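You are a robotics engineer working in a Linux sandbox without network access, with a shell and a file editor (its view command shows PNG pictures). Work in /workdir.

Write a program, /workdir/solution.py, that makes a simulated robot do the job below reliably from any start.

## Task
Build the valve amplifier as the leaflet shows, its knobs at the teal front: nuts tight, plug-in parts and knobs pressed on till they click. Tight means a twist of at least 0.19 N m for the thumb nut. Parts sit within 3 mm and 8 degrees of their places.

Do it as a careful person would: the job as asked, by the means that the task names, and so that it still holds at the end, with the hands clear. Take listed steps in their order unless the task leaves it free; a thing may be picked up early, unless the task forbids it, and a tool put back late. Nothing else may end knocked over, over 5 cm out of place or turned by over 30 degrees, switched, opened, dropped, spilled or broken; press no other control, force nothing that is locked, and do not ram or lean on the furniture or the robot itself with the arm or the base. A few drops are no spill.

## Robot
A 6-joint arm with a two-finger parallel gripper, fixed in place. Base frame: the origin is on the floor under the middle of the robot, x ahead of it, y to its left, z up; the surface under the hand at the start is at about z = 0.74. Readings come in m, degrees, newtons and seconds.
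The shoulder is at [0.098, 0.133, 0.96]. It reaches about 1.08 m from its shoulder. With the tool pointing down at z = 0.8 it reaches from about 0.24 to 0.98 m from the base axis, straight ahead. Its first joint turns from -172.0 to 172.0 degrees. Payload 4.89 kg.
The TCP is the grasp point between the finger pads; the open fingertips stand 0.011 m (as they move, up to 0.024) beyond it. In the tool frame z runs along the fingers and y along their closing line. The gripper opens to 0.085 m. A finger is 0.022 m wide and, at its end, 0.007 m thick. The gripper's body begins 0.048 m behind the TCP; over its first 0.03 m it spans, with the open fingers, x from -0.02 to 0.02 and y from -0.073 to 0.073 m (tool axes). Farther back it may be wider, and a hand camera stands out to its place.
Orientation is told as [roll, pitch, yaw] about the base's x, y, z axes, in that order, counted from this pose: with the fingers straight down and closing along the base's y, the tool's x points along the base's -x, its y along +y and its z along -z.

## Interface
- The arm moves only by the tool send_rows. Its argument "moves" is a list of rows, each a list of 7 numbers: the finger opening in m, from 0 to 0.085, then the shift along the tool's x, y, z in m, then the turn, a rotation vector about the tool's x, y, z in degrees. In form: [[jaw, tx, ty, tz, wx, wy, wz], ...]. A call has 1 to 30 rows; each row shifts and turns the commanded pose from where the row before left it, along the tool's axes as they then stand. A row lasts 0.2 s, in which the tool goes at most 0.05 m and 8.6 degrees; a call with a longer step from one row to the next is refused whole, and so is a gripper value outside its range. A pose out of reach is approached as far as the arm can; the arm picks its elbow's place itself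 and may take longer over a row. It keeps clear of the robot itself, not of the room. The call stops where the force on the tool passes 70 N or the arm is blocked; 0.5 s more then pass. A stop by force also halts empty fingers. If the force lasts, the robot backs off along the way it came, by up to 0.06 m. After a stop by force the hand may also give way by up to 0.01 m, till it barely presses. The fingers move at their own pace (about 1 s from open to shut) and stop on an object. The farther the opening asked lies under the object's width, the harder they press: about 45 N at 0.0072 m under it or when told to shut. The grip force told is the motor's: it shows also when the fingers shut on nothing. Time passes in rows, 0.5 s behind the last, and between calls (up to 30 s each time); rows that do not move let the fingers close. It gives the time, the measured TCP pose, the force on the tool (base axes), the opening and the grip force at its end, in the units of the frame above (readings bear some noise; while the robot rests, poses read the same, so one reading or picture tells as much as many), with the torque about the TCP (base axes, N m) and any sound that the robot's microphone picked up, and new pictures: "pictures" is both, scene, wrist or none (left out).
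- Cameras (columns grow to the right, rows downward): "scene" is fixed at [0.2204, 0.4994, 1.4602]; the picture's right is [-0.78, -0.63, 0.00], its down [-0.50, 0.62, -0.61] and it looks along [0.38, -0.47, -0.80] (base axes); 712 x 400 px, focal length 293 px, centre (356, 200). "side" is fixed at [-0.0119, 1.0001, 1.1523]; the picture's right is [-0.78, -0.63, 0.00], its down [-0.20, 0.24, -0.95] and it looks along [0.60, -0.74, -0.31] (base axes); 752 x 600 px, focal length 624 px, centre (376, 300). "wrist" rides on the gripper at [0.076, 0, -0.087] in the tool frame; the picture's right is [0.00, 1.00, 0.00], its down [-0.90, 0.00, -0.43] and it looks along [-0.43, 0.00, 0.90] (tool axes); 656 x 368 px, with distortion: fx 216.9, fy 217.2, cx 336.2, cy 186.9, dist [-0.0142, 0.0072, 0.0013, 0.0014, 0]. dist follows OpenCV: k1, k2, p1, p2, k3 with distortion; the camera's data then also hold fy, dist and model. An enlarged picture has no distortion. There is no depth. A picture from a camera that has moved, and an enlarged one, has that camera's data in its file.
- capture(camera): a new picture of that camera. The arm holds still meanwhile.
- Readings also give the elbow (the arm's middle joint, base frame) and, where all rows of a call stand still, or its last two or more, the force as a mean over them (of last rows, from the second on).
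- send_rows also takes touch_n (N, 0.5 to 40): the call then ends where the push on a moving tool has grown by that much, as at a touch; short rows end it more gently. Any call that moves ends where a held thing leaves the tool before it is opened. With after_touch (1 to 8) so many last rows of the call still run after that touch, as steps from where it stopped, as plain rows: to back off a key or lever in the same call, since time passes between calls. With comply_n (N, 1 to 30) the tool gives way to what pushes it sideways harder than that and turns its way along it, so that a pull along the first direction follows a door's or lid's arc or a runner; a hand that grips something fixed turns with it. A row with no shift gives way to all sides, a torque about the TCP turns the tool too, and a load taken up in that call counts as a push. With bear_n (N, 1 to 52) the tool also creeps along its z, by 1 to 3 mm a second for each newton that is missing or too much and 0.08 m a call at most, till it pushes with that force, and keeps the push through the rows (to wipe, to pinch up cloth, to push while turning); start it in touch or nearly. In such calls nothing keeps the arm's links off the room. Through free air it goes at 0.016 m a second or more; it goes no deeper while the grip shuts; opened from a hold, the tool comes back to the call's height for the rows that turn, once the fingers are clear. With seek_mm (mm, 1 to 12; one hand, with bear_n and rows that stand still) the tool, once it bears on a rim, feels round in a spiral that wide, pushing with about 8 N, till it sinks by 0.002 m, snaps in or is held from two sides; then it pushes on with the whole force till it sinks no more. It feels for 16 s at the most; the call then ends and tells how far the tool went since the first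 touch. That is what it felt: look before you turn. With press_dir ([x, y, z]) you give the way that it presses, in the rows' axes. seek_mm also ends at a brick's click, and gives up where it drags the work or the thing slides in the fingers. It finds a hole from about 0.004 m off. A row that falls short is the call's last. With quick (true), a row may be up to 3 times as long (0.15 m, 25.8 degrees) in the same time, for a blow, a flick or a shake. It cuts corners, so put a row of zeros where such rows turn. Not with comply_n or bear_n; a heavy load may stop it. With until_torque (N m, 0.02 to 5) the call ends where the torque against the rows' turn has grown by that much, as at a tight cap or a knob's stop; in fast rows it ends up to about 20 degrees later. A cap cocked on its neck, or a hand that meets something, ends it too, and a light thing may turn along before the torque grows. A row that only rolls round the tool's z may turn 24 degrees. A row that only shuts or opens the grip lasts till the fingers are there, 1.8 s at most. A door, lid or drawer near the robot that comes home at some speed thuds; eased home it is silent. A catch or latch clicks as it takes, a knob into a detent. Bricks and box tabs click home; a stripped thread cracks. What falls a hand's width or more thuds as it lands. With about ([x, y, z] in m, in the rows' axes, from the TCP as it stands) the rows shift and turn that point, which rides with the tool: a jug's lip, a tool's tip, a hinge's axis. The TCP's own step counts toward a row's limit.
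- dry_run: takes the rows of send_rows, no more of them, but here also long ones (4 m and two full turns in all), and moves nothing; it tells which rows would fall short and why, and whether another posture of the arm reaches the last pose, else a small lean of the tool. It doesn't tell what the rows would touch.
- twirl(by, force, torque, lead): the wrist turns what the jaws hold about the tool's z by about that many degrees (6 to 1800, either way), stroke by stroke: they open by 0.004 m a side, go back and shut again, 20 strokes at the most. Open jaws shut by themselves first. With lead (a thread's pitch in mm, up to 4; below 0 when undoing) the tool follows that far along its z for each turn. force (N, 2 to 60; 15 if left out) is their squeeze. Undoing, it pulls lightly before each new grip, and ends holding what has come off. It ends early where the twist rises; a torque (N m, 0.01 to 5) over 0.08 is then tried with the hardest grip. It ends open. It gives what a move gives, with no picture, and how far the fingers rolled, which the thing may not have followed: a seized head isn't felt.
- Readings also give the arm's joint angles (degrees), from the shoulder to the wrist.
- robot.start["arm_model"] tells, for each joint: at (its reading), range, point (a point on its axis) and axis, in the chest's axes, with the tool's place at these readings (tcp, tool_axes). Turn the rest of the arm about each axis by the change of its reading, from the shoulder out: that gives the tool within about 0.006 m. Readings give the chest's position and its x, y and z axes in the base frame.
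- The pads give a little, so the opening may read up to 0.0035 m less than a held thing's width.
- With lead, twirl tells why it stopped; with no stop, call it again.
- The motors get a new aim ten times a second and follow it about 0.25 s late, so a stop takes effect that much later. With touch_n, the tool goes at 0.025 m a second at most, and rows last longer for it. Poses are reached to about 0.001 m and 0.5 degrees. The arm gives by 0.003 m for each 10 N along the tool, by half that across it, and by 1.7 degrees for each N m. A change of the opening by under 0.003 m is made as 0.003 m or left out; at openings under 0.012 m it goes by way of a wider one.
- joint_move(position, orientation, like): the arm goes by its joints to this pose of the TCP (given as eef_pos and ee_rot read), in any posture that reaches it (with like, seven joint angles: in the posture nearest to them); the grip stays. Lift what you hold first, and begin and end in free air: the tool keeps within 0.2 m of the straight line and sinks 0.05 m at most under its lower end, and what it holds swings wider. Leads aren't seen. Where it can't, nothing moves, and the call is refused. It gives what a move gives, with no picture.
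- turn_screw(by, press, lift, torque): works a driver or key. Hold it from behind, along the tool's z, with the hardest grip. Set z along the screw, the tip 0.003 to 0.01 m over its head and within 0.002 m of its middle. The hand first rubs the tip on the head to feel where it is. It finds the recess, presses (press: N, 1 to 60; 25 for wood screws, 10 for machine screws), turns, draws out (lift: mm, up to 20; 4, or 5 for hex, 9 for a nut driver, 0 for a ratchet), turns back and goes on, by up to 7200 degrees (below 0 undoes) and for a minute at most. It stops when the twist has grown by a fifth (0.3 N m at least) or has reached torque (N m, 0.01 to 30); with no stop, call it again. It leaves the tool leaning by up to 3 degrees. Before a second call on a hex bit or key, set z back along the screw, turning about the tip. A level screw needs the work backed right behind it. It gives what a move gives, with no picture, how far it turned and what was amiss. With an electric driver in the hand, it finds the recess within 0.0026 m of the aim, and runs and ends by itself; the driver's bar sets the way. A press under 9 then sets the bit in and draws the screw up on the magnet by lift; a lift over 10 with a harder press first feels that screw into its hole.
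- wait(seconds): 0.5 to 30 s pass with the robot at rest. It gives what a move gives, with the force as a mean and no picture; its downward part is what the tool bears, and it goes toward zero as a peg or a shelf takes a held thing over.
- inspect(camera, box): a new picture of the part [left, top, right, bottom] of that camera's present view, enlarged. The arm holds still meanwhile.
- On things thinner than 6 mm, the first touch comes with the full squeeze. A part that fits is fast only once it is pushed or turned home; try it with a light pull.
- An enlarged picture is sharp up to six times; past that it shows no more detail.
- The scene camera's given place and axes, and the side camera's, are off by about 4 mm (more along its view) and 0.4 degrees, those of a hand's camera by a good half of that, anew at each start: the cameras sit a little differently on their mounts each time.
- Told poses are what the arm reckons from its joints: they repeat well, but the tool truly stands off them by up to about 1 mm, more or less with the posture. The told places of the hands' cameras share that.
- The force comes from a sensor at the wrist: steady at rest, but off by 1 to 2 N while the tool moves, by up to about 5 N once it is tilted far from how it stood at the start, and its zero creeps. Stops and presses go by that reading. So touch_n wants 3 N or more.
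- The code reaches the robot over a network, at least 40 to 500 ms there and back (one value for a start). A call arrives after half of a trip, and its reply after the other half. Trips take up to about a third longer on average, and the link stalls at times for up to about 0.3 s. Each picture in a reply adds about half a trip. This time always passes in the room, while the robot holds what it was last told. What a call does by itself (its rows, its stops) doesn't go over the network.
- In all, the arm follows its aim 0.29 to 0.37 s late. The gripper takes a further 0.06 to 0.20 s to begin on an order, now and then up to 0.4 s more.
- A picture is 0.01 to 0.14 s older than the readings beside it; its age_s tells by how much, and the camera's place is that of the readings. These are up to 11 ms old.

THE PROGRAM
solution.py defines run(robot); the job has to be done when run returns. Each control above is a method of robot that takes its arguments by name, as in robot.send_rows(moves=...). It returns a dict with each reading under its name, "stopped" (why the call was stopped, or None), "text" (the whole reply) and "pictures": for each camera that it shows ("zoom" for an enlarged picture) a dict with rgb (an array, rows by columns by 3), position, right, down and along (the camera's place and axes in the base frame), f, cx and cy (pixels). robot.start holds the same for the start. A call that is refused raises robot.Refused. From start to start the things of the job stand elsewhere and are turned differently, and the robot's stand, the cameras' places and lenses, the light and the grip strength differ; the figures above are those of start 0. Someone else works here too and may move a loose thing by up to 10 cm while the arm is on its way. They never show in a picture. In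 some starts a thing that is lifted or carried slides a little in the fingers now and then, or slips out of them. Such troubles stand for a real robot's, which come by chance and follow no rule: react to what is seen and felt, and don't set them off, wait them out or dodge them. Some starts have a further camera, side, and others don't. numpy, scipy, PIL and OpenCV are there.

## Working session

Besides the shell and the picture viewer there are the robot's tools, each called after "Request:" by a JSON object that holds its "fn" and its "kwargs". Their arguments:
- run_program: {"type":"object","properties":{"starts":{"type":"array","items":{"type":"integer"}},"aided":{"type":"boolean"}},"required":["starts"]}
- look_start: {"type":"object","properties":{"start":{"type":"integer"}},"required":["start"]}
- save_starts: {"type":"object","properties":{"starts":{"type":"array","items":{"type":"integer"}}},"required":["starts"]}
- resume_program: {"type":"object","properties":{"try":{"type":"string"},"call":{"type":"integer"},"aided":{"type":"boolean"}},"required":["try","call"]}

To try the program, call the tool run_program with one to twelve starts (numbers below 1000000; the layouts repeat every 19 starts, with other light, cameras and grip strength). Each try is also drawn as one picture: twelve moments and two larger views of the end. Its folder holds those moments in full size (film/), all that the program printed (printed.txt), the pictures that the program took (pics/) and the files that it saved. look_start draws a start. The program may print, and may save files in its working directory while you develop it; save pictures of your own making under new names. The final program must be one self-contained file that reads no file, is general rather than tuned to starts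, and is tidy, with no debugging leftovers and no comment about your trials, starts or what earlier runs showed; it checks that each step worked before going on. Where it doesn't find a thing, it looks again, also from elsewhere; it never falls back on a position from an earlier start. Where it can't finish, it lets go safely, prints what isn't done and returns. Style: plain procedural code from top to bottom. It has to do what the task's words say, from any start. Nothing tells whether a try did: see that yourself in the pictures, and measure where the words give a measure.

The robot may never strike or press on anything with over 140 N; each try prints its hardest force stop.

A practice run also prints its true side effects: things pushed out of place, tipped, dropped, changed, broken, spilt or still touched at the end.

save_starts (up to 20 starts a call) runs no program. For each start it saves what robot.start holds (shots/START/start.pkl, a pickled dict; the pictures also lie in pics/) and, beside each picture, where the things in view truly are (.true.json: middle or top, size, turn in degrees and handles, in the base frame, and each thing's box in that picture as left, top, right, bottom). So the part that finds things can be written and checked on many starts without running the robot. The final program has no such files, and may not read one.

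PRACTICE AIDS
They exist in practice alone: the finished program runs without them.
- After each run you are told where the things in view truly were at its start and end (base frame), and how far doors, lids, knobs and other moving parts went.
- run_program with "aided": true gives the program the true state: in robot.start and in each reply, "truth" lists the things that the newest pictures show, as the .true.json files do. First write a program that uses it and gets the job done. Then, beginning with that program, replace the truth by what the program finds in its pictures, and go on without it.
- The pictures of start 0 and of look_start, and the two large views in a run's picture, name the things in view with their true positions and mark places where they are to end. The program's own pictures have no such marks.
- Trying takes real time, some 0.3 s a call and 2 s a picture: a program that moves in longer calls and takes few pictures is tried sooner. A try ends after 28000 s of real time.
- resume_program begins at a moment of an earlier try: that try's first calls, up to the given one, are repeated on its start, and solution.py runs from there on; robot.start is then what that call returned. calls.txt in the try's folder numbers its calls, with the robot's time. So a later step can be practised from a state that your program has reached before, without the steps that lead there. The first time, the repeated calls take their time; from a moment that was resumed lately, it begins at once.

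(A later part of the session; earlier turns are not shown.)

```bash
cd /workdir; cat dev/p6_find.py
```

```text
# ---------------------------------------------------------------- colours

# Ranges of hue (degrees), saturation and brightness (the table's is 1).
COLOURS = {
    'table': (192, 218, 0.22, 0.5, 0.35, 9), 'tape': (42, 70, 0.13, 0.4, 0.9, 9), 'green': (85, 165, 0.1, 1, 0.1, 9),
    'teal': (160, 188, 0.4, 1, 0.15, 9), 'navy': (208, 240, 0.5, 1, 0.15, 9), 'yellow': (38, 65, 0.4, 1, 0.2, 9),
    'orange': (10, 35, 0.5, 1, 0.3, 9), 'wood': (22, 42, 0.25, 0.6, 0.4, 9), 'red': (330, 370, 0.25, 1, 0.05, 9),
    'dark': (0, 360, 0, 1, 0, 0.42), 'grey': (0, 360, 0, 0.2, 0.2, 9), 'bright': (0, 360, 0, 1, 1.15, 9),
}
PAINT = {
    'chassis': 'grey', 'board': 'green', 'plate': 'dark', 'holder': 'wood grey', 'capacitor': 'yellow dark',
    'transformer': 'navy grey', 'regulator': 'red dark', 'relay': 'orange', 'sleeve': 'grey dark',
    'nut': 'yellow bright dark', 'knob': 'grey dark', 'valve': 'grey dark', 'hem': 'grey tape',
}
# A colour that the part must show, and where: this tells its ends or its front and back apart.
MARKS = {kind: (colour, np.array(prisms)) for kind, (colour, prisms) in {
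    'chassis': ('teal', [box(0, -63.4, 10.6, 10.6, 180, 0.4), box(0, -64.8, 4, 8, 180, 0.4)]),
    'board': ('navy', [box(x, y, 9.6, 9.6, 12, 12) for x, y in SHAFTS]),
    'plate': ('teal', [box(0, -59, 0, 0, 180, 0.5)]),
    'holder': ('wood', [box(0, 0, 21.6, 21.6, 20, 26)]),
    'capacitor': ('dark', [rod(0, 0, 20, 20, 22.2)]),
    'transformer': ('grey', [box(0, 0, 28.5, 28.5, 30, 19)]),
    'regulator': ('red', [box(0, 0, 13, 26, 15.9, 29.9), box(0, 0, 20, 29.1, 3, 29.9)]),
}.items()}


def table_colour(rgb):
    """The median of a picture's table-blue pixels, or None if it shows few."""
    red, green, blue = rgb[::3, ::3].reshape(-1, 3).T + 3.0
    table = (blue > 1.28 * red) & (blue < 2.3 * red) & (blue > 1.04 * green) & (green > 1.12 * red)
    return np.median(np.c_[red, green, blue][table], 0) if table.mean() > 0.04 else None


def coloured(view, names):
    """Which pixels have one of the named colours. The table serves as the colour chart."""
    if 'hsv' not in view:
        table = table_colour(view['rgb'])
        S['tint'] = S['tint'] if table is None else table
        view['hsv'] = cv2.cvtColor(np.float32((view['smooth'] ** 2 - 7) * (0.638, 0.844, 1) / S['tint']), cv2.COLOR_RGB2HSV)
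    hue, saturation, value = np.moveaxis(view['hsv'], 2, 0)
    for name in set(names.split()) - set(view):
        h0, h1, s0, s1, v0, v1 = COLOURS[name]
        view[name] = ((hue - h0) % 360 <= h1 - h0) & (saturation >= s0) & (saturation <= s1) & (value >= v0) & (value < v1)
    return np.float32(np.any([view[name] for name in names.split()], 0))


def share_of(names, points, views, others=()):
    """The share of the points that show these colours, where they are in sight."""
    shown = []
    for view in views:
        seen = points[in_sight(view, points, others)]
        shown += list(sample(coloured(view, names), project(view, seen)[0])) if len(seen) else []
    return np.sum(shown) / (len(shown) + 5)


def mark_seen(kind, T, views):
    """How much of a part's mark shows where this pose puts it."""
    colour, prisms = MARKS[kind]
    return share_of(colour, apply(T, edges(prisms, MM)[0]), views, [(SHAPE[kind] - np.array([0, 0, 0, -1, 1, 1, 1]) * 0.8 * MM, T)])


def paint_seen(kind, T, views):
    """How much of a part's body shows its colours in this pose."""
    points = outline(SOLID[kind][:1].tobytes())[0]
    return share_of(PAINT[kind], apply(T, (points + points.mean(0)) / 2), views)


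# ---------------------------------------------------------------- finding things

CELL = 2 * MM


def unhidden(view, others):
    """Which pixels show neither the hand nor one of the others."""
    rows, columns = view['rgb'].shape[:2]
    if 'open' not in view:
        pixels = np.mgrid[4:columns - 3:8, 4:rows - 3:8].T
        free = in_sight(view, locate(view, pixels, S['table']).reshape(-1, 3), border=0).reshape(pixels.shape[:2])
        view['open'] = cv2.resize(cv2.erode(np.float32(free), None), (columns, rows), interpolation=cv2.INTER_NEAREST)
    mask = view['open'].copy()
    for shape, T in others:
        pixels, depth = project(view, apply(T, outline(shape.tobytes())[0]))
        if (depth > 0.03).any():
            hull = cv2.convexHull(np.int32(pixels[depth > 0.03]))
            cv2.polylines(cv2.fillConvexPoly(mask, hull, 0), [hull], True, 0, 7)
    return mask


def from_above(views, paints, corner, cells, height, others=()):
    """Maps of a level plane: for each paint the share of the views that show it there, and last how many see it."""
    maps = np.zeros((len(paints) + 1, cells, cells), np.float32)
    plane = np.array([[0, CELL, corner[0]], [CELL, 0, corner[1]], [0, 0, height], [0, 0, 1]])
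    for view in views:
        mask = unhidden(view, others)
        lens = np.array([[view['f'], 0, view['centre'][0]], [0, view['f'], view['centre'][1]], [0, 0, 1]])
        for total, image in zip(maps, [coloured(view, names) * mask for names in paints] + [mask]):
            total += cv2.warpPerspective(image, lens @ (inv(camera_of(view)) @ plane)[:3], (cells, cells),
                                         flags=cv2.WARP_INVERSE_MAP | cv2.INTER_LINEAR)
    return [*(maps[:-1] / np.maximum(maps[-1], 0.5)), maps[-1]]


def resting(kind, turn):
    """A part's pose when it rests on the origin, turned so."""
    T = pose(turn=turn)
    points = apply(T, outline(SOLID[kind].tobytes())[0])
    return at(T, -np.r_[(points.min(0) + points.max(0))[:2] / 2, points[:, 2].min()])


def candidates(kind, turn, views, centre, half, floor, most, others=(), ground='table tape'):
    """Poses in which a part's colours and outline stand out from the ground in the views, each with a score."""
    rest = resting(kind, turn)
    body = SOLID[kind][:1]
    top = apply(rest, outline(body.tobytes())[0])[:, 2].max()
    level = top / 2 + 2 * MM if kind in ROUND and not abs(rest[2, 2]) > 0.9 else top - 0.5 * MM
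    corner, cells = np.asarray(centre[:2]) - half, int(2 * half / CELL)
    own, bare = from_above(views, (PAINT[kind].replace(ground, ''), ground), corner, cells, floor + level, others)[:2]
    reach = int(outline(body.tobytes())[2] / CELL) + 6
    grid = np.mgrid[-reach:reach + 1, -reach:reach + 1].reshape(2, -1).T * CELL
    yaws = [0] if kind in ROUND and abs(rest[2, 2]) > 0.9 else range(0, 180, 5 if reach > 25 else 15)
    mean = lambda image, mask: cv2.filter2D(image, -1, np.float32(mask / mask.sum()), borderType=cv2.BORDER_CONSTANT)
    scores = []
    for yaw in yaws:
        points = apply(inv(yawed((0, 0, 0), yaw) @ rest), np.c_[grid, np.full(len(grid), level)])
        outside = distance(body, points).reshape(2 * reach + 1, -1)
        scores.append(mean(own, outside < 0) + mean(0.5 * (bare - own), (outside > 2 * MM) & (outside < 8 * MM)) - 0.5)
    best = np.max(scores, 0)
    peaks = np.argwhere((best == ndimage.maximum_filter(best, 9)) & (best > 0.2))
    peaks = sorted(peaks, key=lambda p: -best[tuple(p)])[:most]
    return [(best[i, j], yawed((*(corner + CELL * np.array([i, j])), floor), yaws[np.argmax([s[i, j] for s in scores])]) @ rest)
            for i, j in peaks]


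def middle_of(kind, T):
    return apply(T, outline(SOLID[kind].tobytes())[1])


def flips(kind, T):
    """The poses that have about the same outline."""
    rim, middle, _ = outline(SOLID[kind][:1].tobytes())
    turns = ([(0, 0, 180)] if kind in BIG else [(90, 0, 0), (180, 0, 0), (270, 0, 0)] if kind in BLOCKS
             else [(180, 0, 0)] if kind in ('capacitor', 'nut', 'knob', 'valve') else [])
    poses = [T @ pose(middle) @ pose(turn=turn) @ pose(-middle) for turn in turns]
    return [T] + [raised(U, 0 if kind in BIG else apply(T, rim)[:, 2].min() - apply(U, rim)[:, 2].min()) for U in poses]


def settle(kind, T, views, reach=4 * MM, others=(), either_way=True, close=False):
    """Fit a resting part to the views. Gives the pose and a score."""
    level = kind not in ('board', 'plate') and lowest(SOLID[kind], T) < 2 * MM and np.abs(T[2, :3]).max() > 0.9995
    slack = (reach / MM, reach / MM, 0, 0, 0, 8) if level else (reach / MM, reach / MM, 4, 3, 3, 5)
    results = []
    for start in flips(kind, T) if either_way else [T]:
        fits = [fit(SHAPE[kind], start, views, slack, reach, others)]
        if close and kind not in BIG:
            fits.append(fit(SHAPE[kind], slide_onto_edges(SHAPE[kind], start, views, 6 * MM, others), views, slack, MM, others))
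        fitted, score = max(fits, key=lambda result: result[1])
        results.append((score + (0.4 * mark_seen(kind, fitted, views) if kind in MARKS else 0), fitted, score))
    return max(results, key=lambda result: result[0])[1:]


def showing(views, point, most=3):
    """The views that show a point best."""
    good = [view for view in views if in_sight(view, point[None], border=20)[0]]
    return sorted(good, key=lambda view: np.linalg.norm(camera_of(view)[:3, 3] - point) / view['f'])[:most]


def overlaps(kind, T, others):
    points = np.vstack([middle_of(kind, T), (apply(T, outline(SOLID[kind][:1].tobytes())[0][::7]) + middle_of(kind, T)) / 2])
    return any(distance(shape, apply(inv(U), points)).min() < 0 for shape, U in others)


def missing(kind):
    return COUNT[kind] - sum(thing['kind'] == kind for thing in S['things'])


def doubted(kind, T):
    """How often a part of this kind was looked for in vain in this pose."""
    return sum(old['kind'] == kind and np.abs(np.abs(old['T'][2, :3]) - np.abs(T[2, :3])).max() < 0.3
               and np.linalg.norm(middle_of(kind, old['T']) - middle_of(kind, T)) < 10 * MM for old in S['refuted'])


def likely_poses(kind, turns, views, centre, half, floor, others, ground='table tape'):
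    """Where the views may show a part of this kind: merits and poses."""
    found = []
    for turn in turns:
        for match, T in candidates(kind, turn, views, centre, half, S['table'] + floor, COUNT[kind] + 6, others, ground):
            near = showing(views, middle_of(kind, T))
            if near and not overlaps(kind, T, others):
                T, score = settle(kind, T, near, 6 * MM if kind in BIG else 4 * MM, either_way=kind in MARKS or kind == 'relay')
                found.append((score + 0.6 * match - 0.3 * np.linalg.norm((T[:3, 3] - centre)[:2]) - 0.15 * doubted(kind, T), kind, T))
    return sorted(found, key=lambda item: -item[0])


def poses_on_assembly(kind, views):
    """Where the views may show a part that has fallen on the assembly or on to its own seat: merits and poses."""
    deck, seat, found = top_deck(), S['chassis'] @ S['seat'], []
    floor = deck['seat'][2, 3] + SOLID[deck['kind']][0, 4]
    fittings = [(prism[None], thing['T']) for thing in mounted() for prism in SOLID[thing['kind']]
                if prism[4] + thing['seat'][2, 3] > floor + 6 * MM]
    if kind not in BIG:
        found = [item for item in likely_poses(kind, ATTITUDES[kind], views, deck['T'][:3, 3], 0.12, floor, fittings, PAINT[deck['kind']])
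                 if np.all(np.abs(apply(inv(deck['T']), middle_of(kind, item[2]))[:2]) < SOLID[deck['kind']][0, 5:])]
    for height in range(2, FITS[kind][0] - 10, 9):
        T, score = settle(kind, raised(seat, height * MM), showing(views, seat[:3, 3]), 2 * MM, standing(), either_way=False)
        found.append((score + 0.4 * paint_seen(kind, T, views) - 0.15 * doubted(kind, T), kind, T))
    log('on assembly', [(item[0], inv(seat) @ item[2]) for item in sorted(found, key=lambda item: -item[0])[:3]])
    return found


def search(kinds, views, centre, half, attitudes=3):
    """Look in the views for the missing parts of these kinds and add the likeliest to the things."""
    found, taken = [], [(SOLID[thing['kind']], thing['T']) for thing in S['things'] if thing['kind'] == 'valve']
    for kind in filter(missing, kinds):
        floor = 12 * MM if kind in ('board', 'plate') else 0
        others = [(SOLID[thing['kind']], thing['T']) for thing in S['things'] if thing['kind'] in BIG] if kind in BIG else standing()
        found += likely_poses(kind, ATTITUDES[kind][:attitudes], views, centre, half, floor, others)
        found += poses_on_assembly(kind, views) if mounted() and kind == S['kind'] else []
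        found += poses_in_holder(views) if kind == 'valve' else []
    for merit, kind, T in sorted(found, key=lambda item: -item[0]):
        if missing(kind) > 0 and merit > 0.75 and not overlaps(kind, T, taken):
            taken.append((SOLID[kind], T))
            S['things'].append({'kind': kind, 'T': T, 'seat': None, 'known': attitudes == 1 and kind in ('sleeve', 'nut', 'knob', 'valve')})
            log('found', kind, merit, T)


def poses_in_holder(views):
    """Where the views may show a valve in its holder: merits and poses."""
    places = [thing['T'] @ pose((x * MM, 0, 5 * MM)) for thing in S['things'] if thing['kind'] == 'holder' for x in (-27, 27)]
    found = [(fit(SHAPE['valve'], T, showing(views, T[:3, 3]), (1, 1, 0, 0, 0, 0), 2 * MM)[1], T) for T in places]
    log('in holder', [score for score, _ in found])
    return [(score + (0.4 if mounted() else 1) - 0.15 * doubted('valve', T), 'valve', T) for score, T in found]


def find_leaflet(views, centre):
    """The leaflet as an obstacle. It leans away from the parts and is found by its lower edge."""
    fits = []
    sheet = np.c_[np.mgrid[-0.2:0.2:0.02, 0.01:0.2:0.02].reshape(2, -1).T, np.zeros(200)]
    for match, T in candidates('hem', UPRIGHT, views, centre, 0.6, S['table'], 30, ground='table'):
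        T = yawed(T[:3, 3], heading(T[:3, 0]) + (180 if apply(inv(T), centre)[1] > 0 else 0)) @ pose((0, -9 * MM, 0), (60, 0, 0))
        paper, table, ink = (share_of(names, apply(T, sheet), views) for names in ('grey tape', 'table', 'green'))
        if paper - 3 * table > 0.3 and ink > 0.02:
            T, score = fit(SHAPE['leaflet'], T, showing(views, T[:3, 3], 4), (15, 15, 0, 0, 0, 2), 12 * MM)
            fits.append((match + score + paper - 3 * table - 2 * np.linalg.norm(T[:3, 3] - centre), T))
    return [(SOLID['leaflet'], T) for _, T in sorted(fits, key=lambda item: -item[0])[:1]]


def map_table(views, centre, half=0.6):
    """Note where the table is bare, and what else than the kit stands on it."""
    corner, cells = centre[:2] - half, int(2 * half / CELL)
    bare = from_above(views, ['table'], corner, cells, S['table'])[0] > 0.3
    S['bare'] = corner, ndimage.distance_transform_edt(bare) * CELL
    share, count = from_above(views, ['table tape'], corner, cells, S['table'] + 8 * MM, standing())
    blobs, number = ndimage.label(ndimage.binary_opening((share < 0.2) & (count > 0.5), iterations=2))
    for label, (rows, columns) in enumerate(ndimage.find_objects(blobs), 1):
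        blob = blobs[rows, columns] == label
        if 120 * MM ** 2 < blob.sum() * CELL ** 2 < 0.012:
            height = 20 if ndimage.distance_transform_edt(np.pad(blob, 1)).max() * CELL < 14 * MM else 70
            strips = [box(2 * row + 2, run.start + run.stop - 1, 0, height, 6, 2 * (run.stop - run.start))
                      for row in range(0, len(blob), 3) for run, in ndimage.find_objects(ndimage.label(blob[row:row + 3].any(0))[0])]
            S['clutter'].append((np.array(strips), pose((*(corner + CELL * np.array([rows.start, columns.start])), S['table']))))
```

```bash
cd /workdir; sed -n 1,330p dev/p7_job.py
```

```text
# ---------------------------------------------------------------- taking stock

def mounted():
    """The chassis and all that is on it."""
    return [thing for thing in S['things'] if thing['seat'] is not None]


def top_deck():
    """The uppermost of chassis, board and plate in the assembly."""
    return max((thing for thing in mounted() if thing['kind'] in BIG), key=lambda thing: thing['seat'][2, 3])


def on_assembly(thing):
    place = apply(inv(S['chassis']), middle_of(thing['kind'], thing['T'])) if mounted() else np.ones(3)
    return np.all(np.abs(place[:2]) < SOLID['chassis'][0, 5:])


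def place_assembly(deck, T):
    """Take the deck's pose as the whole assembly's."""
    S['chassis'] = T @ inv(deck['seat'])
    for thing in mounted():
        thing['T'] = S['chassis'] @ thing['seat']


def locate_kit():
    """The middle of the kit, from the fixed camera and wide pictures of the hand's camera."""
    start, outward = S['robot'].start, heading(S['tool'][:3, 3] - S['shoulder'])
    views = [make_view(start['pictures']['scene'], False)]
    for turn in (0, -35, 35):
        place = apply(yawed((*S['shoulder'][:2], S['table']), outward + turn), (0.62, 0, 0.41))
        views.append(make_view(move(sweep(S['aim'], hand_pose(place, outward + turn, 15)), pictures='wrist')['pictures']['wrist'], True))
        options = [candidates(kind, UPRIGHT, views, place, 1.0, S['table'] + 12 * MM, 4) for kind in BIG]
        groups = []
        for group in itertools.product(*options):
            places = np.array([T[:3, 3] for _, T in group])
            gaps = [np.linalg.norm(a - b) for a, b in itertools.combinations(places, 2)]
            if min(gaps) > 0.1 and max(gaps) < 0.7:
                groups.append((sum(match for match, _ in group), places.mean(0)))
        merit, centre = max(groups, key=lambda group: group[0], default=(0, place))
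        if merit > 1.25:
            break
    log('kit', merit, centre)
    return np.r_[centre[:2], S['table']]


def take_tiles(places):
    """Pictures from high above, one for each bearing and radius."""
    views = []
    for bearing, radius in places:
        lean, ahead = (20, 0.2) if radius > 0.85 else (0, 0.06)
        eye = apply(yawed((*S['shoulder'][:2], S['table']), bearing), (radius - ahead, 0, 0.41))
        T = hand_pose((0, 0, 0), bearing, lean)
        way = route(S['aim'], at(T, eye - (T @ S['mount'])[:3, 3]))
        if way:
            move(way, OPEN)
            rows, columns = S['lens']['rgb'].shape[:2]
            corners = np.array([0.26 * columns, 0.055 * rows, 0.76 * columns, 0.555 * rows])
            views.append(make_view(S['robot'].inspect(camera='wrist', box=corners.astype(int).tolist())['pictures']['zoom'], True))
    return views


def look_all_over():
    """Pictures from high above of the whole workplace, each time from other places."""
    bearing, shift = heading(S['centre'] - S['shoulder']), (0, 0.35, -0.35)[S['surveys'] % 3]
    rings = ((0.38, 1), (0.58, 1.5), (0.78, 1.5), (0.98, 1))
    S['surveys'] += 1
    return take_tiles([(bearing + np.degrees((step + shift) * 0.3 / radius), radius)
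                       for k, (radius, span) in enumerate(rings) for step in np.arange(-span, span + 0.1)[::(-1) ** k]])


def survey():
    """Look over the whole workplace and note anew where everything is."""
    if not mounted():
        S['centre'] = locate_kit()
    centre, views = S['centre'], look_all_over()
    S['things'], S['lost'] = mounted(), {}
    if mounted():
        find_assembly(views, 0.3)
    search([*BIG, 'holder'], views, centre, 0.6)
    big = [thing for thing in S['things'] if thing['kind'] in BIG]
    if not mounted() and big:
        centre = S['centre'] = np.r_[np.mean([thing['T'][:2, 3] for thing in big], 0), S['table']]
        for thing in big:
            slack = (5, 5, 0, 0, 0, 3) if thing['kind'] == 'chassis' else (5, 5, 4, 3, 3, 3)
            thing['T'] = fit(SHAPE[thing['kind']], thing['T'], showing(views, thing['T'][:3, 3], 6), slack, calibrate=True)[0]
        S['rests'] = [(SOLID['rest'], yawed((*thing['T'][:2, 3], S['table']), heading(thing['T'][:3, 0])))
                      for thing in big if thing['T'][2, 3] > S['table'] + 6 * MM]
    S['clutter'] = find_leaflet(views, centre)
    search(COUNT, views, centre, 0.6, 3 if mounted() else 1)
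    search(COUNT, views, centre, 0.6)
    map_table(views, centre)


def find_assembly(views, half):
    deck = top_deck()
    floor = lowest(SOLID[deck['kind']], deck['T'])
    found = likely_poses(deck['kind'], [UPRIGHT], views, deck['T'][:3, 3], half, floor, [])
    log('assembly', [item[0] for item in found[:3]])
    if found and found[0][0] > 0.65:
        T = found[0][2]
        place_assembly(deck, yawed((*T[:2, 3], deck['T'][2, 3]), heading(T[:3, 0])))


def look_around(point):
    """Pictures from high above of what lies within some 0.2 m of a point."""
    bearing, radius = heading(point - S['shoulder']), np.linalg.norm((point - S['shoulder'])[:2])
    return take_tiles([(bearing + np.degrees(side / radius), np.clip(radius + out, 0.36, 1.0))
                       for side, out in ((-0.1, -0.08), (0.1, -0.08), (0.1, 0.08), (-0.1, 0.08))])


def study_assembly():
    """Measure the assembly from all sides; this also tells where the camera truly sits on the hand."""
    deck = top_deck()
    kind = deck['kind']
    views = views_of(deck, ((-150, -10), (-80, 10), (0, -20), (0, 15), (80, 10), (150, -10)), 0.21)
    T = settle(kind, deck['T'], views, 5 * MM, standing(deck), kind == 'chassis')[0]
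    before = S['twist'], S['certainty']
    for reach in (3 * MM, 1.5 * MM):
        S['certainty'] = np.linalg.inv(np.linalg.inv(before[1]) + np.diag(np.repeat([0.5, 0.1], 3) ** 2))
        T, score = fit(SHAPE[kind], T, views, (5, 5, 3, 0.3, 0.3, 3), reach, standing(deck), calibrate=True)
    log('study', kind, score, T, S['twist'], [mark_seen(kind, F, views) for F in flips(kind, T)])
    if score < 0.5:
        S['twist'], S['certainty'] = before
        find_assembly(look_around(T[:3, 3]), 0.25)
        raise Trouble('the assembly is not where it was')
    place_assembly(deck, yawed(T[:3, 3], heading(T[:3, 0])))
    S['table'], S['studied'] = S['chassis'][2, 3], kind


def find_again(kind):
    """Look for a part that has gone: first round where it was, then all over the table."""
    point = S['lost'].pop(kind)
    if kind == 'valve':
        S['things'] = [thing for thing in S['things'] if thing['seat'] is not None or thing['kind'] not in ('holder', 'valve')
                       or np.linalg.norm((thing['T'][:3, 3] - point)[:2]) > 0.1]
    for centre, half in ((point, 0.3), (S['centre'], 0.6)):
        if missing(kind):
            views = look_around(point) if centre is point else look_all_over()
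            search(['holder'], views, centre, half)
            search([kind], views, centre, half)


def loose(kind):
    """The parts of this kind that are still to be used, the best to begin with first; they are looked for if none is known."""
    known = lambda: [thing for thing in S['things'] if thing['kind'] == kind and thing['seat'] is None]
    if kind in S['lost']:
        find_again(kind)
    if not known():
        survey()
    if not known():
        raise Trouble(f'no {kind} is to be seen')
    return sorted(known(), key=lambda thing: (not on_assembly(thing), not upright(thing['T']),
                                              np.linalg.norm(thing['T'][:3, 3] - S['tool'][:3, 3])))


# ---------------------------------------------------------------- telling which way round a part is

def confirm(thing, views, either_way=False):
    """Correct a loose part's pose from close views; it is trouble if the part isn't there."""
    kind, T = thing['kind'], thing['T']
    if kind == 'valve' and upright(T):
        T, score = fit(SHAPE[kind], T, views, (2, 2, 0, 0, 0, 0), 3 * MM, standing(thing))
    else:
        T, score = settle(kind, T, views, 4 * MM, standing(thing), either_way, close=True)
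    paint = paint_seen(kind, T, views)
    log('confirm', kind, score, paint, (T - thing['T'])[:3, 3] / MM)
    snap(kind, views[0], [(SHAPE[kind], T)], standing(thing))
    if score < 0.5 or (score < 0.7 and paint < 0.15):
        forget(thing)
        raise Trouble(f'the {kind} is not where it was')
    thing['T'] = T


def ink(kind, T, view):
    """The share of a part's top face that is print, and whether its heavier line, the first, lies towards the back."""
    _, _, _, _, top, a, b = SOLID[kind][0]
    x, y = np.meshgrid(np.linspace(-0.72 * a, 0.72 * a, 70), np.linspace(-0.6 * b, 0.6 * b, 70))
    face = sample(view['smooth'], project(view, apply(T, np.stack([x, y, top + 0 * x], -1)))[0])[..., :2].mean(2)
    paper = cv2.GaussianBlur(cv2.morphologyEx(face, cv2.MORPH_CLOSE, np.ones((15, 15))), (0, 0), 3)
    dark = np.clip((1 - face / paper - 0.04) / 0.08, 0, 1) + 1e-9
    snap_face(face)
    log('ink', dark.mean(), np.average((y - np.average(y, weights=dark)) ** 3, weights=dark) * 1e9, np.average(y, weights=dark) / MM)
    return dark.mean(), np.average((y - np.average(y, weights=dark)) ** 3, weights=dark) < 0


def find_printed_face(thing):
    """The relay's pose with its printed face as the top; where no print shows, the likeliest face that can't be seen."""
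    point, unseen = middle_of('relay', thing['T']), []
    options = flips('relay', thing['T'])
    easiest = lambda T: -2 * T[2, 2] - T[:3, 2] @ unit(S['shoulder'] - point)
    for T in sorted(options[::2], key=easiest) + sorted(options[1::2], key=easiest):
        poses = [viewpoint(point, heading(-T[:3, 2]) + off, lean, height, slant) for off in (0, -25, 25) for height in (0.15, 0.19)
                 for lean, slant in ((0, 45), (-15, 50), (20, 20), (45, 0))]
        if T[2, 2] > 0.7:
            view = views_of(thing, [(0, 0)], 0.17)[0]
        elif T[2, 2] > -0.7 and go_to_see(point, poses, standing(thing)):
            view = look_at(thing, 5 * MM)
        else:
            unseen.append(T)
            continue
        T, score = settle('relay', T, [view], 2 * MM, standing(thing), either_way=False)
        log('relay face', score)
        snap('relayface', view, [(SHAPE['relay'], T)])
        if score > 0.4 and ink('relay', T, view)[0] > 0.03:
            return T
    if not unseen:
        forget(thing)
        raise Trouble('no print shows on the relay')
    return unseen[0]


def identify(thing):
    """Look closely at a part to tell its top and its front."""
    kind = thing['kind']
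    plain = kind in ('capacitor', *BLOCKS) and not on_assembly(thing)
    views = views_of(thing, [(0, 0)] if plain else [(-60, 10), (60, 10)], 0.22 if kind in BIG else 0.17)
    confirm(thing, views, either_way=True)
    if kind == 'relay' and not (upright(thing['T']) and ink(kind, thing['T'], views[0])[0] > 0.03):
        thing['T'] = find_printed_face(thing)
        views = views_of(thing, [(0, 0)], 0.17) if upright(thing['T']) else views
    if kind in ('relay', 'transformer') and upright(thing['T']):
        thing['T'] = thing['T'] @ yawed((0, 0, 0), 0 if ink(kind, thing['T'], views[0])[1] else 180)
    thing['known'] = True


# ---------------------------------------------------------------- handling

def seen_in_hand(start, slack, swings=(0,)):
    """The held part's pose in the tool frame as the camera sees it, its score, and the score of the pose started from."""
    thing = S['held']
    shape, thing['T'] = SHAPE[thing['kind']], S['tool'] @ start
    view = look_at(thing, 8 * MM)
    pads = yawed(apply(view['tool'], (0, 0, 0.012)), heading(view['tool'][:3, 1]) - 90)
    fits = [fit(shape, pads @ pose(turn=(0, swing, 0)) @ inv(pads) @ view['tool'] @ start, [view], slack, pivot=pads) for swing in swings]
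    T, score = fits[np.argmax([score - 0.005 * abs(swing) for (_, score), swing in zip(fits, swings)])]
    snap('hand', view, [(shape, T)])
    return inv(view['tool']) @ T, score, fit(shape, view['tool'] @ start, [view], np.zeros(6), 0)[1]


def check_grip():
    """See whether the part has slid in the fingers, and allow for it."""
    kind = S['held']['kind']
    leaning = S['tool'][2, 2] > -0.98
    slack = (3, 1, 3, 2, 4, 2) if kind in BIG else (1.5 if leaning else 0.5, 0.3, 4, 0.3, 3, 0.3)
    seen, score, unmoved = seen_in_hand(S['seen'], slack, (0, -5, 5, -10, 10))
    log('grip', kind, score, unmoved, (middle_of(kind, seen) - middle_of(kind, S['seen'])) / MM, turn_of(seen @ inv(S['seen'])))
    if score > 0.45 and (kind in BIG or score > unmoved + 0.15):
        S['grip'] = seen if kind in BIG else seen @ inv(S['seen']) @ S['grip']
        S['seen'] = seen
    S['held']['T'] = S['tool'] @ S['grip']


def pick(thing, G, width):
    """Grip a part as planned. Gives False if it lay elsewhere than the plan took it to."""
    kind, planned = thing['kind'], thing['T']
    travel(raised(planned @ G, 0.06), OPEN)
    confirm(thing, [look_at(thing)])
    grasp = thing['T'] @ G
    if np.linalg.norm((grasp - planned @ G)[:3, 3]) > 6 * MM or room(grasp, width + SPARE, standing(thing)) < 0:
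        return False
    move(between(S['aim'], raised(grasp, 0.04)) + [raised(grasp, 0.04)] * 3, width + SPARE)
    if move(between(S['aim'], grasp), touch_n=6)['stopped'] and S['tool'][2, 3] > grasp[2, 3] + 2 * MM:
        forget(thing)
        raise Trouble(f'the fingers met something on the way to the {kind}')
    reply = send([S['aim']], 0)
    log('shut', kind, reply['width'] / MM, width / MM, reply['grip_force'], reply['contact_force'])
    if not width - 4 * MM < reply['width'] < width + 2.5 * MM:
        send([S['aim']], width + SPARE)
        forget(thing)
        raise Trouble(f'the fingers did not close on the {kind}')
    miss = inv(grasp) @ S['tool']
    S['held'], S['width'], S['grip'] = thing, reply['width'], inv(G @ pose(miss[:3, 3] * (1, 0, 1), turn_of(miss) * (0, 1, 0)))
    S['picked'] = thing['T'], S['grip']
    S['seen'], score, _ = seen_in_hand(S['grip'], (3, 1.5, 3, 1.5, 3, 1.5))
    log('held', score, (middle_of(kind, S['seen']) - middle_of(kind, S['grip'])) / MM, turn_of(S['seen'] @ inv(S['grip'])))
    return True


def lift(height):
    move(between(S['aim'], raised(S['aim'], height), 0.01))


def height_above(goal):
    return (middle_of(S['held']['kind'], S['tool'] @ S['grip']) - middle_of(S['held']['kind'], goal))[2]


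def lower(goal, force=5):
    """Lower the held part straight down till it touches. Gives its height above the goal."""
    move(between(S['aim'], raised(S['aim'], -max(0, height_above(goal)) - 8 * MM), 2 * MM), touch_n=force)
    log('lower', height_above(goal) / MM, S['reply']['contact_force'], S['reply']['stopped'] is not None)
    return height_above(goal)


def press(goal, force, **options):
    """Push the held part down with a force. Gives its height above the goal."""
    move([S['aim']] * 5, bear_n=force, press_dir=(-S['aim'][2, :3]).tolist(), **options)
    log('press', force, options, inv(goal) @ S['tool'] @ S['grip'], S['reply']['contact_force'], S['clicked'], S['reply']['stopped'])
    return height_above(goal)


def release(by):
    """Open the fingers and rise."""
    thing, S['held'] = S['held'], None
    thing['T'] = S['tool'] @ S['grip']
    send([S['aim']], S['width'] + by)
    move(between(S['aim'], raised(S['aim'], 0.06), 0.02))


def set_down(goal):
    """Put the held part on the table."""
    thing = S['held']
    travel(raised(goal, 0.018) @ inv(S['grip']))
    if lower(goal, 4) > 9 * MM:
        S['clutter'].append((SOLID[thing['kind']], goal))
        raise Trouble('the place on the table is taken')
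    release(16 * MM)
    thing['T'], thing['known'] = at(goal, (*thing['T'][:2, 3], goal[2, 3])), False


def park():
    """Put the held part down the way up that it was found: where it came from, or else on the bare table."""
    thing, (origin, S['grip']) = S['held'], S['picked']
    goals = [goal for goal, _ in sorted(free_poses(thing, squared_up(origin), S['tool'][:3, 3]), key=lambda item: item[1])]
    awkward = thing['kind'] == 'valve' or gap(SOLID[thing['kind']], origin, [(SOLID[t['kind']], t['T']) for t in mounted()]) < 5 * MM
    for goal in goals + [origin] if awkward or S['doubt'] > 2 else [origin]:
        hand = goal @ inv(S['grip'])
        if goal is origin or room(hand, S['width'] + 16 * MM, standing(thing)) > MM and solve_arm(raised(hand, 0.09)):
            return set_down(goal)
```

```bash
cd /workdir; sed -n 331,800p dev/p7_job.py
```

```text
def check_assembly(seat, hover):
    """With a part in the hand, see where the assembly now is; a large part is held aside for that."""
    deck, thing = top_deck(), S['held']
    if thing['kind'] in BIG:
        points = apply(deck['T'], outline(SOLID[deck['kind']].tobytes())[0][::4])
        options = [raised(hover @ pose((x, y, 0)), z) for x in (0, -0.06, 0.06) for y in (-0.17, -0.12, 0.12, 0.17) for z in (0.03, 0.08)]
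        options = [T for T in options if room(T, S['width'], standing(thing)) > 0.01 and gap(SOLID[thing['kind']], T @ S['grip'], standing(thing)) > 0.01]
        lens = dict(S['lens'], centre=np.array([S['lens']['cx'], S['lens']['cy']]), on_hand=True, opening=S['width'])
        sight = lambda T: in_sight(dict(lens, told=T @ S['mount'], tool=T), points, [(SOLID[thing['kind']], T @ S['grip'])]).mean()
        hover = max(options, key=sight, default=hover)
    travel(hover)
    thing['T'] = S['tool'] @ S['grip']
    view = look_at(deck)
    T, score = fit(SHAPE[deck['kind']], deck['T'], [view], (3, 3, 0, 0, 0, 2), others=standing(deck))
    shift = np.linalg.norm((T @ inv(deck['seat']) @ seat - S['chassis'] @ seat)[:3, 3])
    log('deck', score, inv(deck['T']) @ T)
    snap('deck', view, [(SHAPE[deck['kind']], T)], standing(deck))
    if score < 0.5 or shift > 3 * MM:
        S['studied'] = None
        raise Trouble('the assembly has moved')
    if thing['kind'] not in BIG:
        place_assembly(deck, T)


def tighten(nut, goal):
    """Start a nut on its thread with one long turn, then run it down. The hand is set right after every few strokes."""
    wrist = S['reply']['joint angles'][-1]
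    turned = lambda angle: S['aim'] @ S['grip'] @ yawed((0, 0, 0), -angle) @ inv(S['grip'])
    hand = at(turned(-wrist), (*(S['aim'] @ S['grip'])[:2, 3], (goal @ inv(S['grip']))[2, 3] + 1.5 * MM))
    move([turned(angle) for angle in np.arange(0, max(1, 165 - wrist), 8)], bear_n=4)
    log('started', height_above(goal) / MM, S['reply']['contact_force'], S['reply']['stopped'])
    S['held'], stop, tight = None, None, False
    for _ in range(12):
        send([S['aim']], S['width'] + 9 * MM)
        move(between(S['aim'], hand, 2 * MM), touch_n=8)
        if 'torque' in str(stop):
            view = look(middle_of('nut', goal), 0.025)
            T, score = fit(SHAPE['nut'], goal, [view], (0.3, 0.3, 5, 1, 1, 0))
            log('nut', score, inv(goal) @ T)
            snap('nut', view, [(SHAPE['nut'], T)])
            tight = score > 0.45 and T[2, 3] < goal[2, 3] + 2 * MM
        if tight:
            break
        reply = note(S['robot'].twirl(by=450, force=15, torque=NUT_TORQUE, lead=0.9))
        S['aim'], S['jaw'], stop = S['tool'], reply['width'], reply['stopped']
        log('twirl', reply.get('fingers rolled'), stop, inv(hand) @ S['tool'], reply['width'] / MM)
        if reply['width'] < S['width']:
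            break
    send([S['aim']], S['width'] + 9 * MM)
    move(between(S['aim'], raised(S['aim'], 0.06), 0.02))
    if not tight:
        nut['T'] = goal
        forget(nut)
        raise Trouble('the nut did not run down tight')


def push_home(kind, goal):
    """Lower the held part and work it down for as long as it gets deeper. Gives True once it is home."""
    entry, before, S['clicked'] = FITS[kind][1] * MM, np.inf, False
    for _ in range(4):
        height = lower(goal)
        if kind in CLICKING and not S['clicked']:
            height = press(goal, 10)
        if height < entry or S['clicked'] or height > before - 0.7 * MM:
            break
        before = height
        press(goal, 10, seek_mm=4)
    for force in (36, 45) if kind in CLICKING and height < entry else ():
        if not S['clicked']:
            press(goal, force)
    return S['clicked'] if kind in CLICKING else height < entry


def on_seat(kind, goal):
    """Whether the held part stands on its seat already."""
    T = inv(goal) @ S['tool'] @ S['grip']
    return np.hypot(*T[:2, 3]) < 3 * MM and T[2, 2] > 0.99 and (kind in ROUND or T[0, 0] > 0.99)


def insert(thing, seat):
    """Bring the held part over its seat and put it home."""
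    kind, hover, goal = thing['kind'], FITS[thing['kind']][0] * MM, S['chassis'] @ seat
    if kind == 'nut':
        seat = seat @ yawed((0, 0, 0), solve_arm(goal @ inv(S['grip']))[0][5] + 160)
    home = on_seat(kind, goal) and push_home(kind, goal)
    for _ in range(2):
        if not home:
            lift(0.04)
            check_assembly(seat, raised(S['chassis'] @ seat, hover) @ inv(S['grip']))
            goal = S['chassis'] @ seat
            travel(raised(goal, hover) @ inv(S['grip']))
            check_grip()
            move(between(S['aim'], raised(goal, hover - 5 * MM) @ inv(S['grip'])))
            home = push_home(kind, goal)
    if not home:
        raise Trouble(f'the {kind} does not go home')
    if kind in CLICKING:
        move([S['aim']] * 3, bear_n=2)
    if kind == 'nut':
        tighten(thing, goal)
    else:
        release(12 * MM if kind in BIG else 6 * MM)
    thing['seat'], thing['T'] = seat, S['chassis'] @ seat


# ---------------------------------------------------------------- the job

def advance(kind):
    """Do the next thing that brings a part of this kind to its seat. Gives True once it is there."""
    if not mounted():
        chassis = loose('chassis')[0]
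        chassis['seat'], S['chassis'] = np.eye(4), chassis['T']
    if S['studied'] is None or S['studied'] == 'chassis' != top_deck()['kind']:
        study_assembly()
    things = loose(kind)
    for thing in things:
        if not thing['known']:
            identify(thing)
        if choice := next_move(thing, S['chassis'] @ S['seat']):
            break
    else:
        forget(things[0])
        raise Trouble(f'the {kind} cannot be gripped where it lies')
    G, width, goal, direct = choice
    log('plan', kind, direct, G, goal)
    if not pick(thing, G, width):
        return False
    if direct:
        insert(thing, inv(S['chassis']) @ goal)
    else:
        lift(0.04)
        set_down(goal)
    return direct


def back_off():
    """Get the hand clear and empty after trouble."""
    lift(np.clip(0.13 - lowest(hand_shape(OPEN), S['aim']), 0, 0.07))
    if S['held']:
        park()


def install(kind, seat):
    """Do one step of the leaflet, starting anew after trouble. Gives True once it is done."""
    S['kind'], S['seat'], S['doubt'], troubled = kind, seat, 0, False
    for _ in range(24):
        try:
            if troubled:
                back_off()
            troubled = False
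            if advance(kind):
                return True
        except (Trouble, S['robot'].Refused) as trouble:
            print(f'{kind}: {trouble}')
            log('trouble', trouble)
            S['doubt'], troubled = S['doubt'] + 1, True
            if S['doubt'] > 11:
                break
    return False


def withdraw():
    """Put down whatever is still in the hand and take the hand clear."""
    if S['held']:
        drop = lowest(SOLID[S['held']['kind']], S['tool'] @ S['grip'])
        send(between(S['aim'], raised(S['aim'], -drop - 5 * MM), 0.01), touch_n=5)
        send([S['aim']], S['width'] + 16 * MM)
    send(between(S['aim'], raised(S['aim'], 0.1)))


def run(robot):
    S.clear()
    S.update(robot=robot, things=[], clutter=[], rests=[], lost={}, refuted=[], held=None, jaw=OPEN, table=0.74, centre=None,
             tint=np.array([85.0, 115.0, 140.0]), twist=np.eye(4), certainty=np.diag(np.repeat([2, 0.4], 3) ** -2.0),
             looks=1, surveys=0, studied=None, dice=np.random.default_rng(0))
    learn_arm(robot.start)
    note(robot.start)
    steps = list(STEPS)
    while steps and install(steps[0][0], pose(np.array(steps[0][1:]) * MM)):
        log('DONE', steps[0][0])
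        steps.pop(0)
    withdraw()
    print('Not done: ' + ', '.join(step[0] for step in steps) if steps else 'The amplifier is built.')
```

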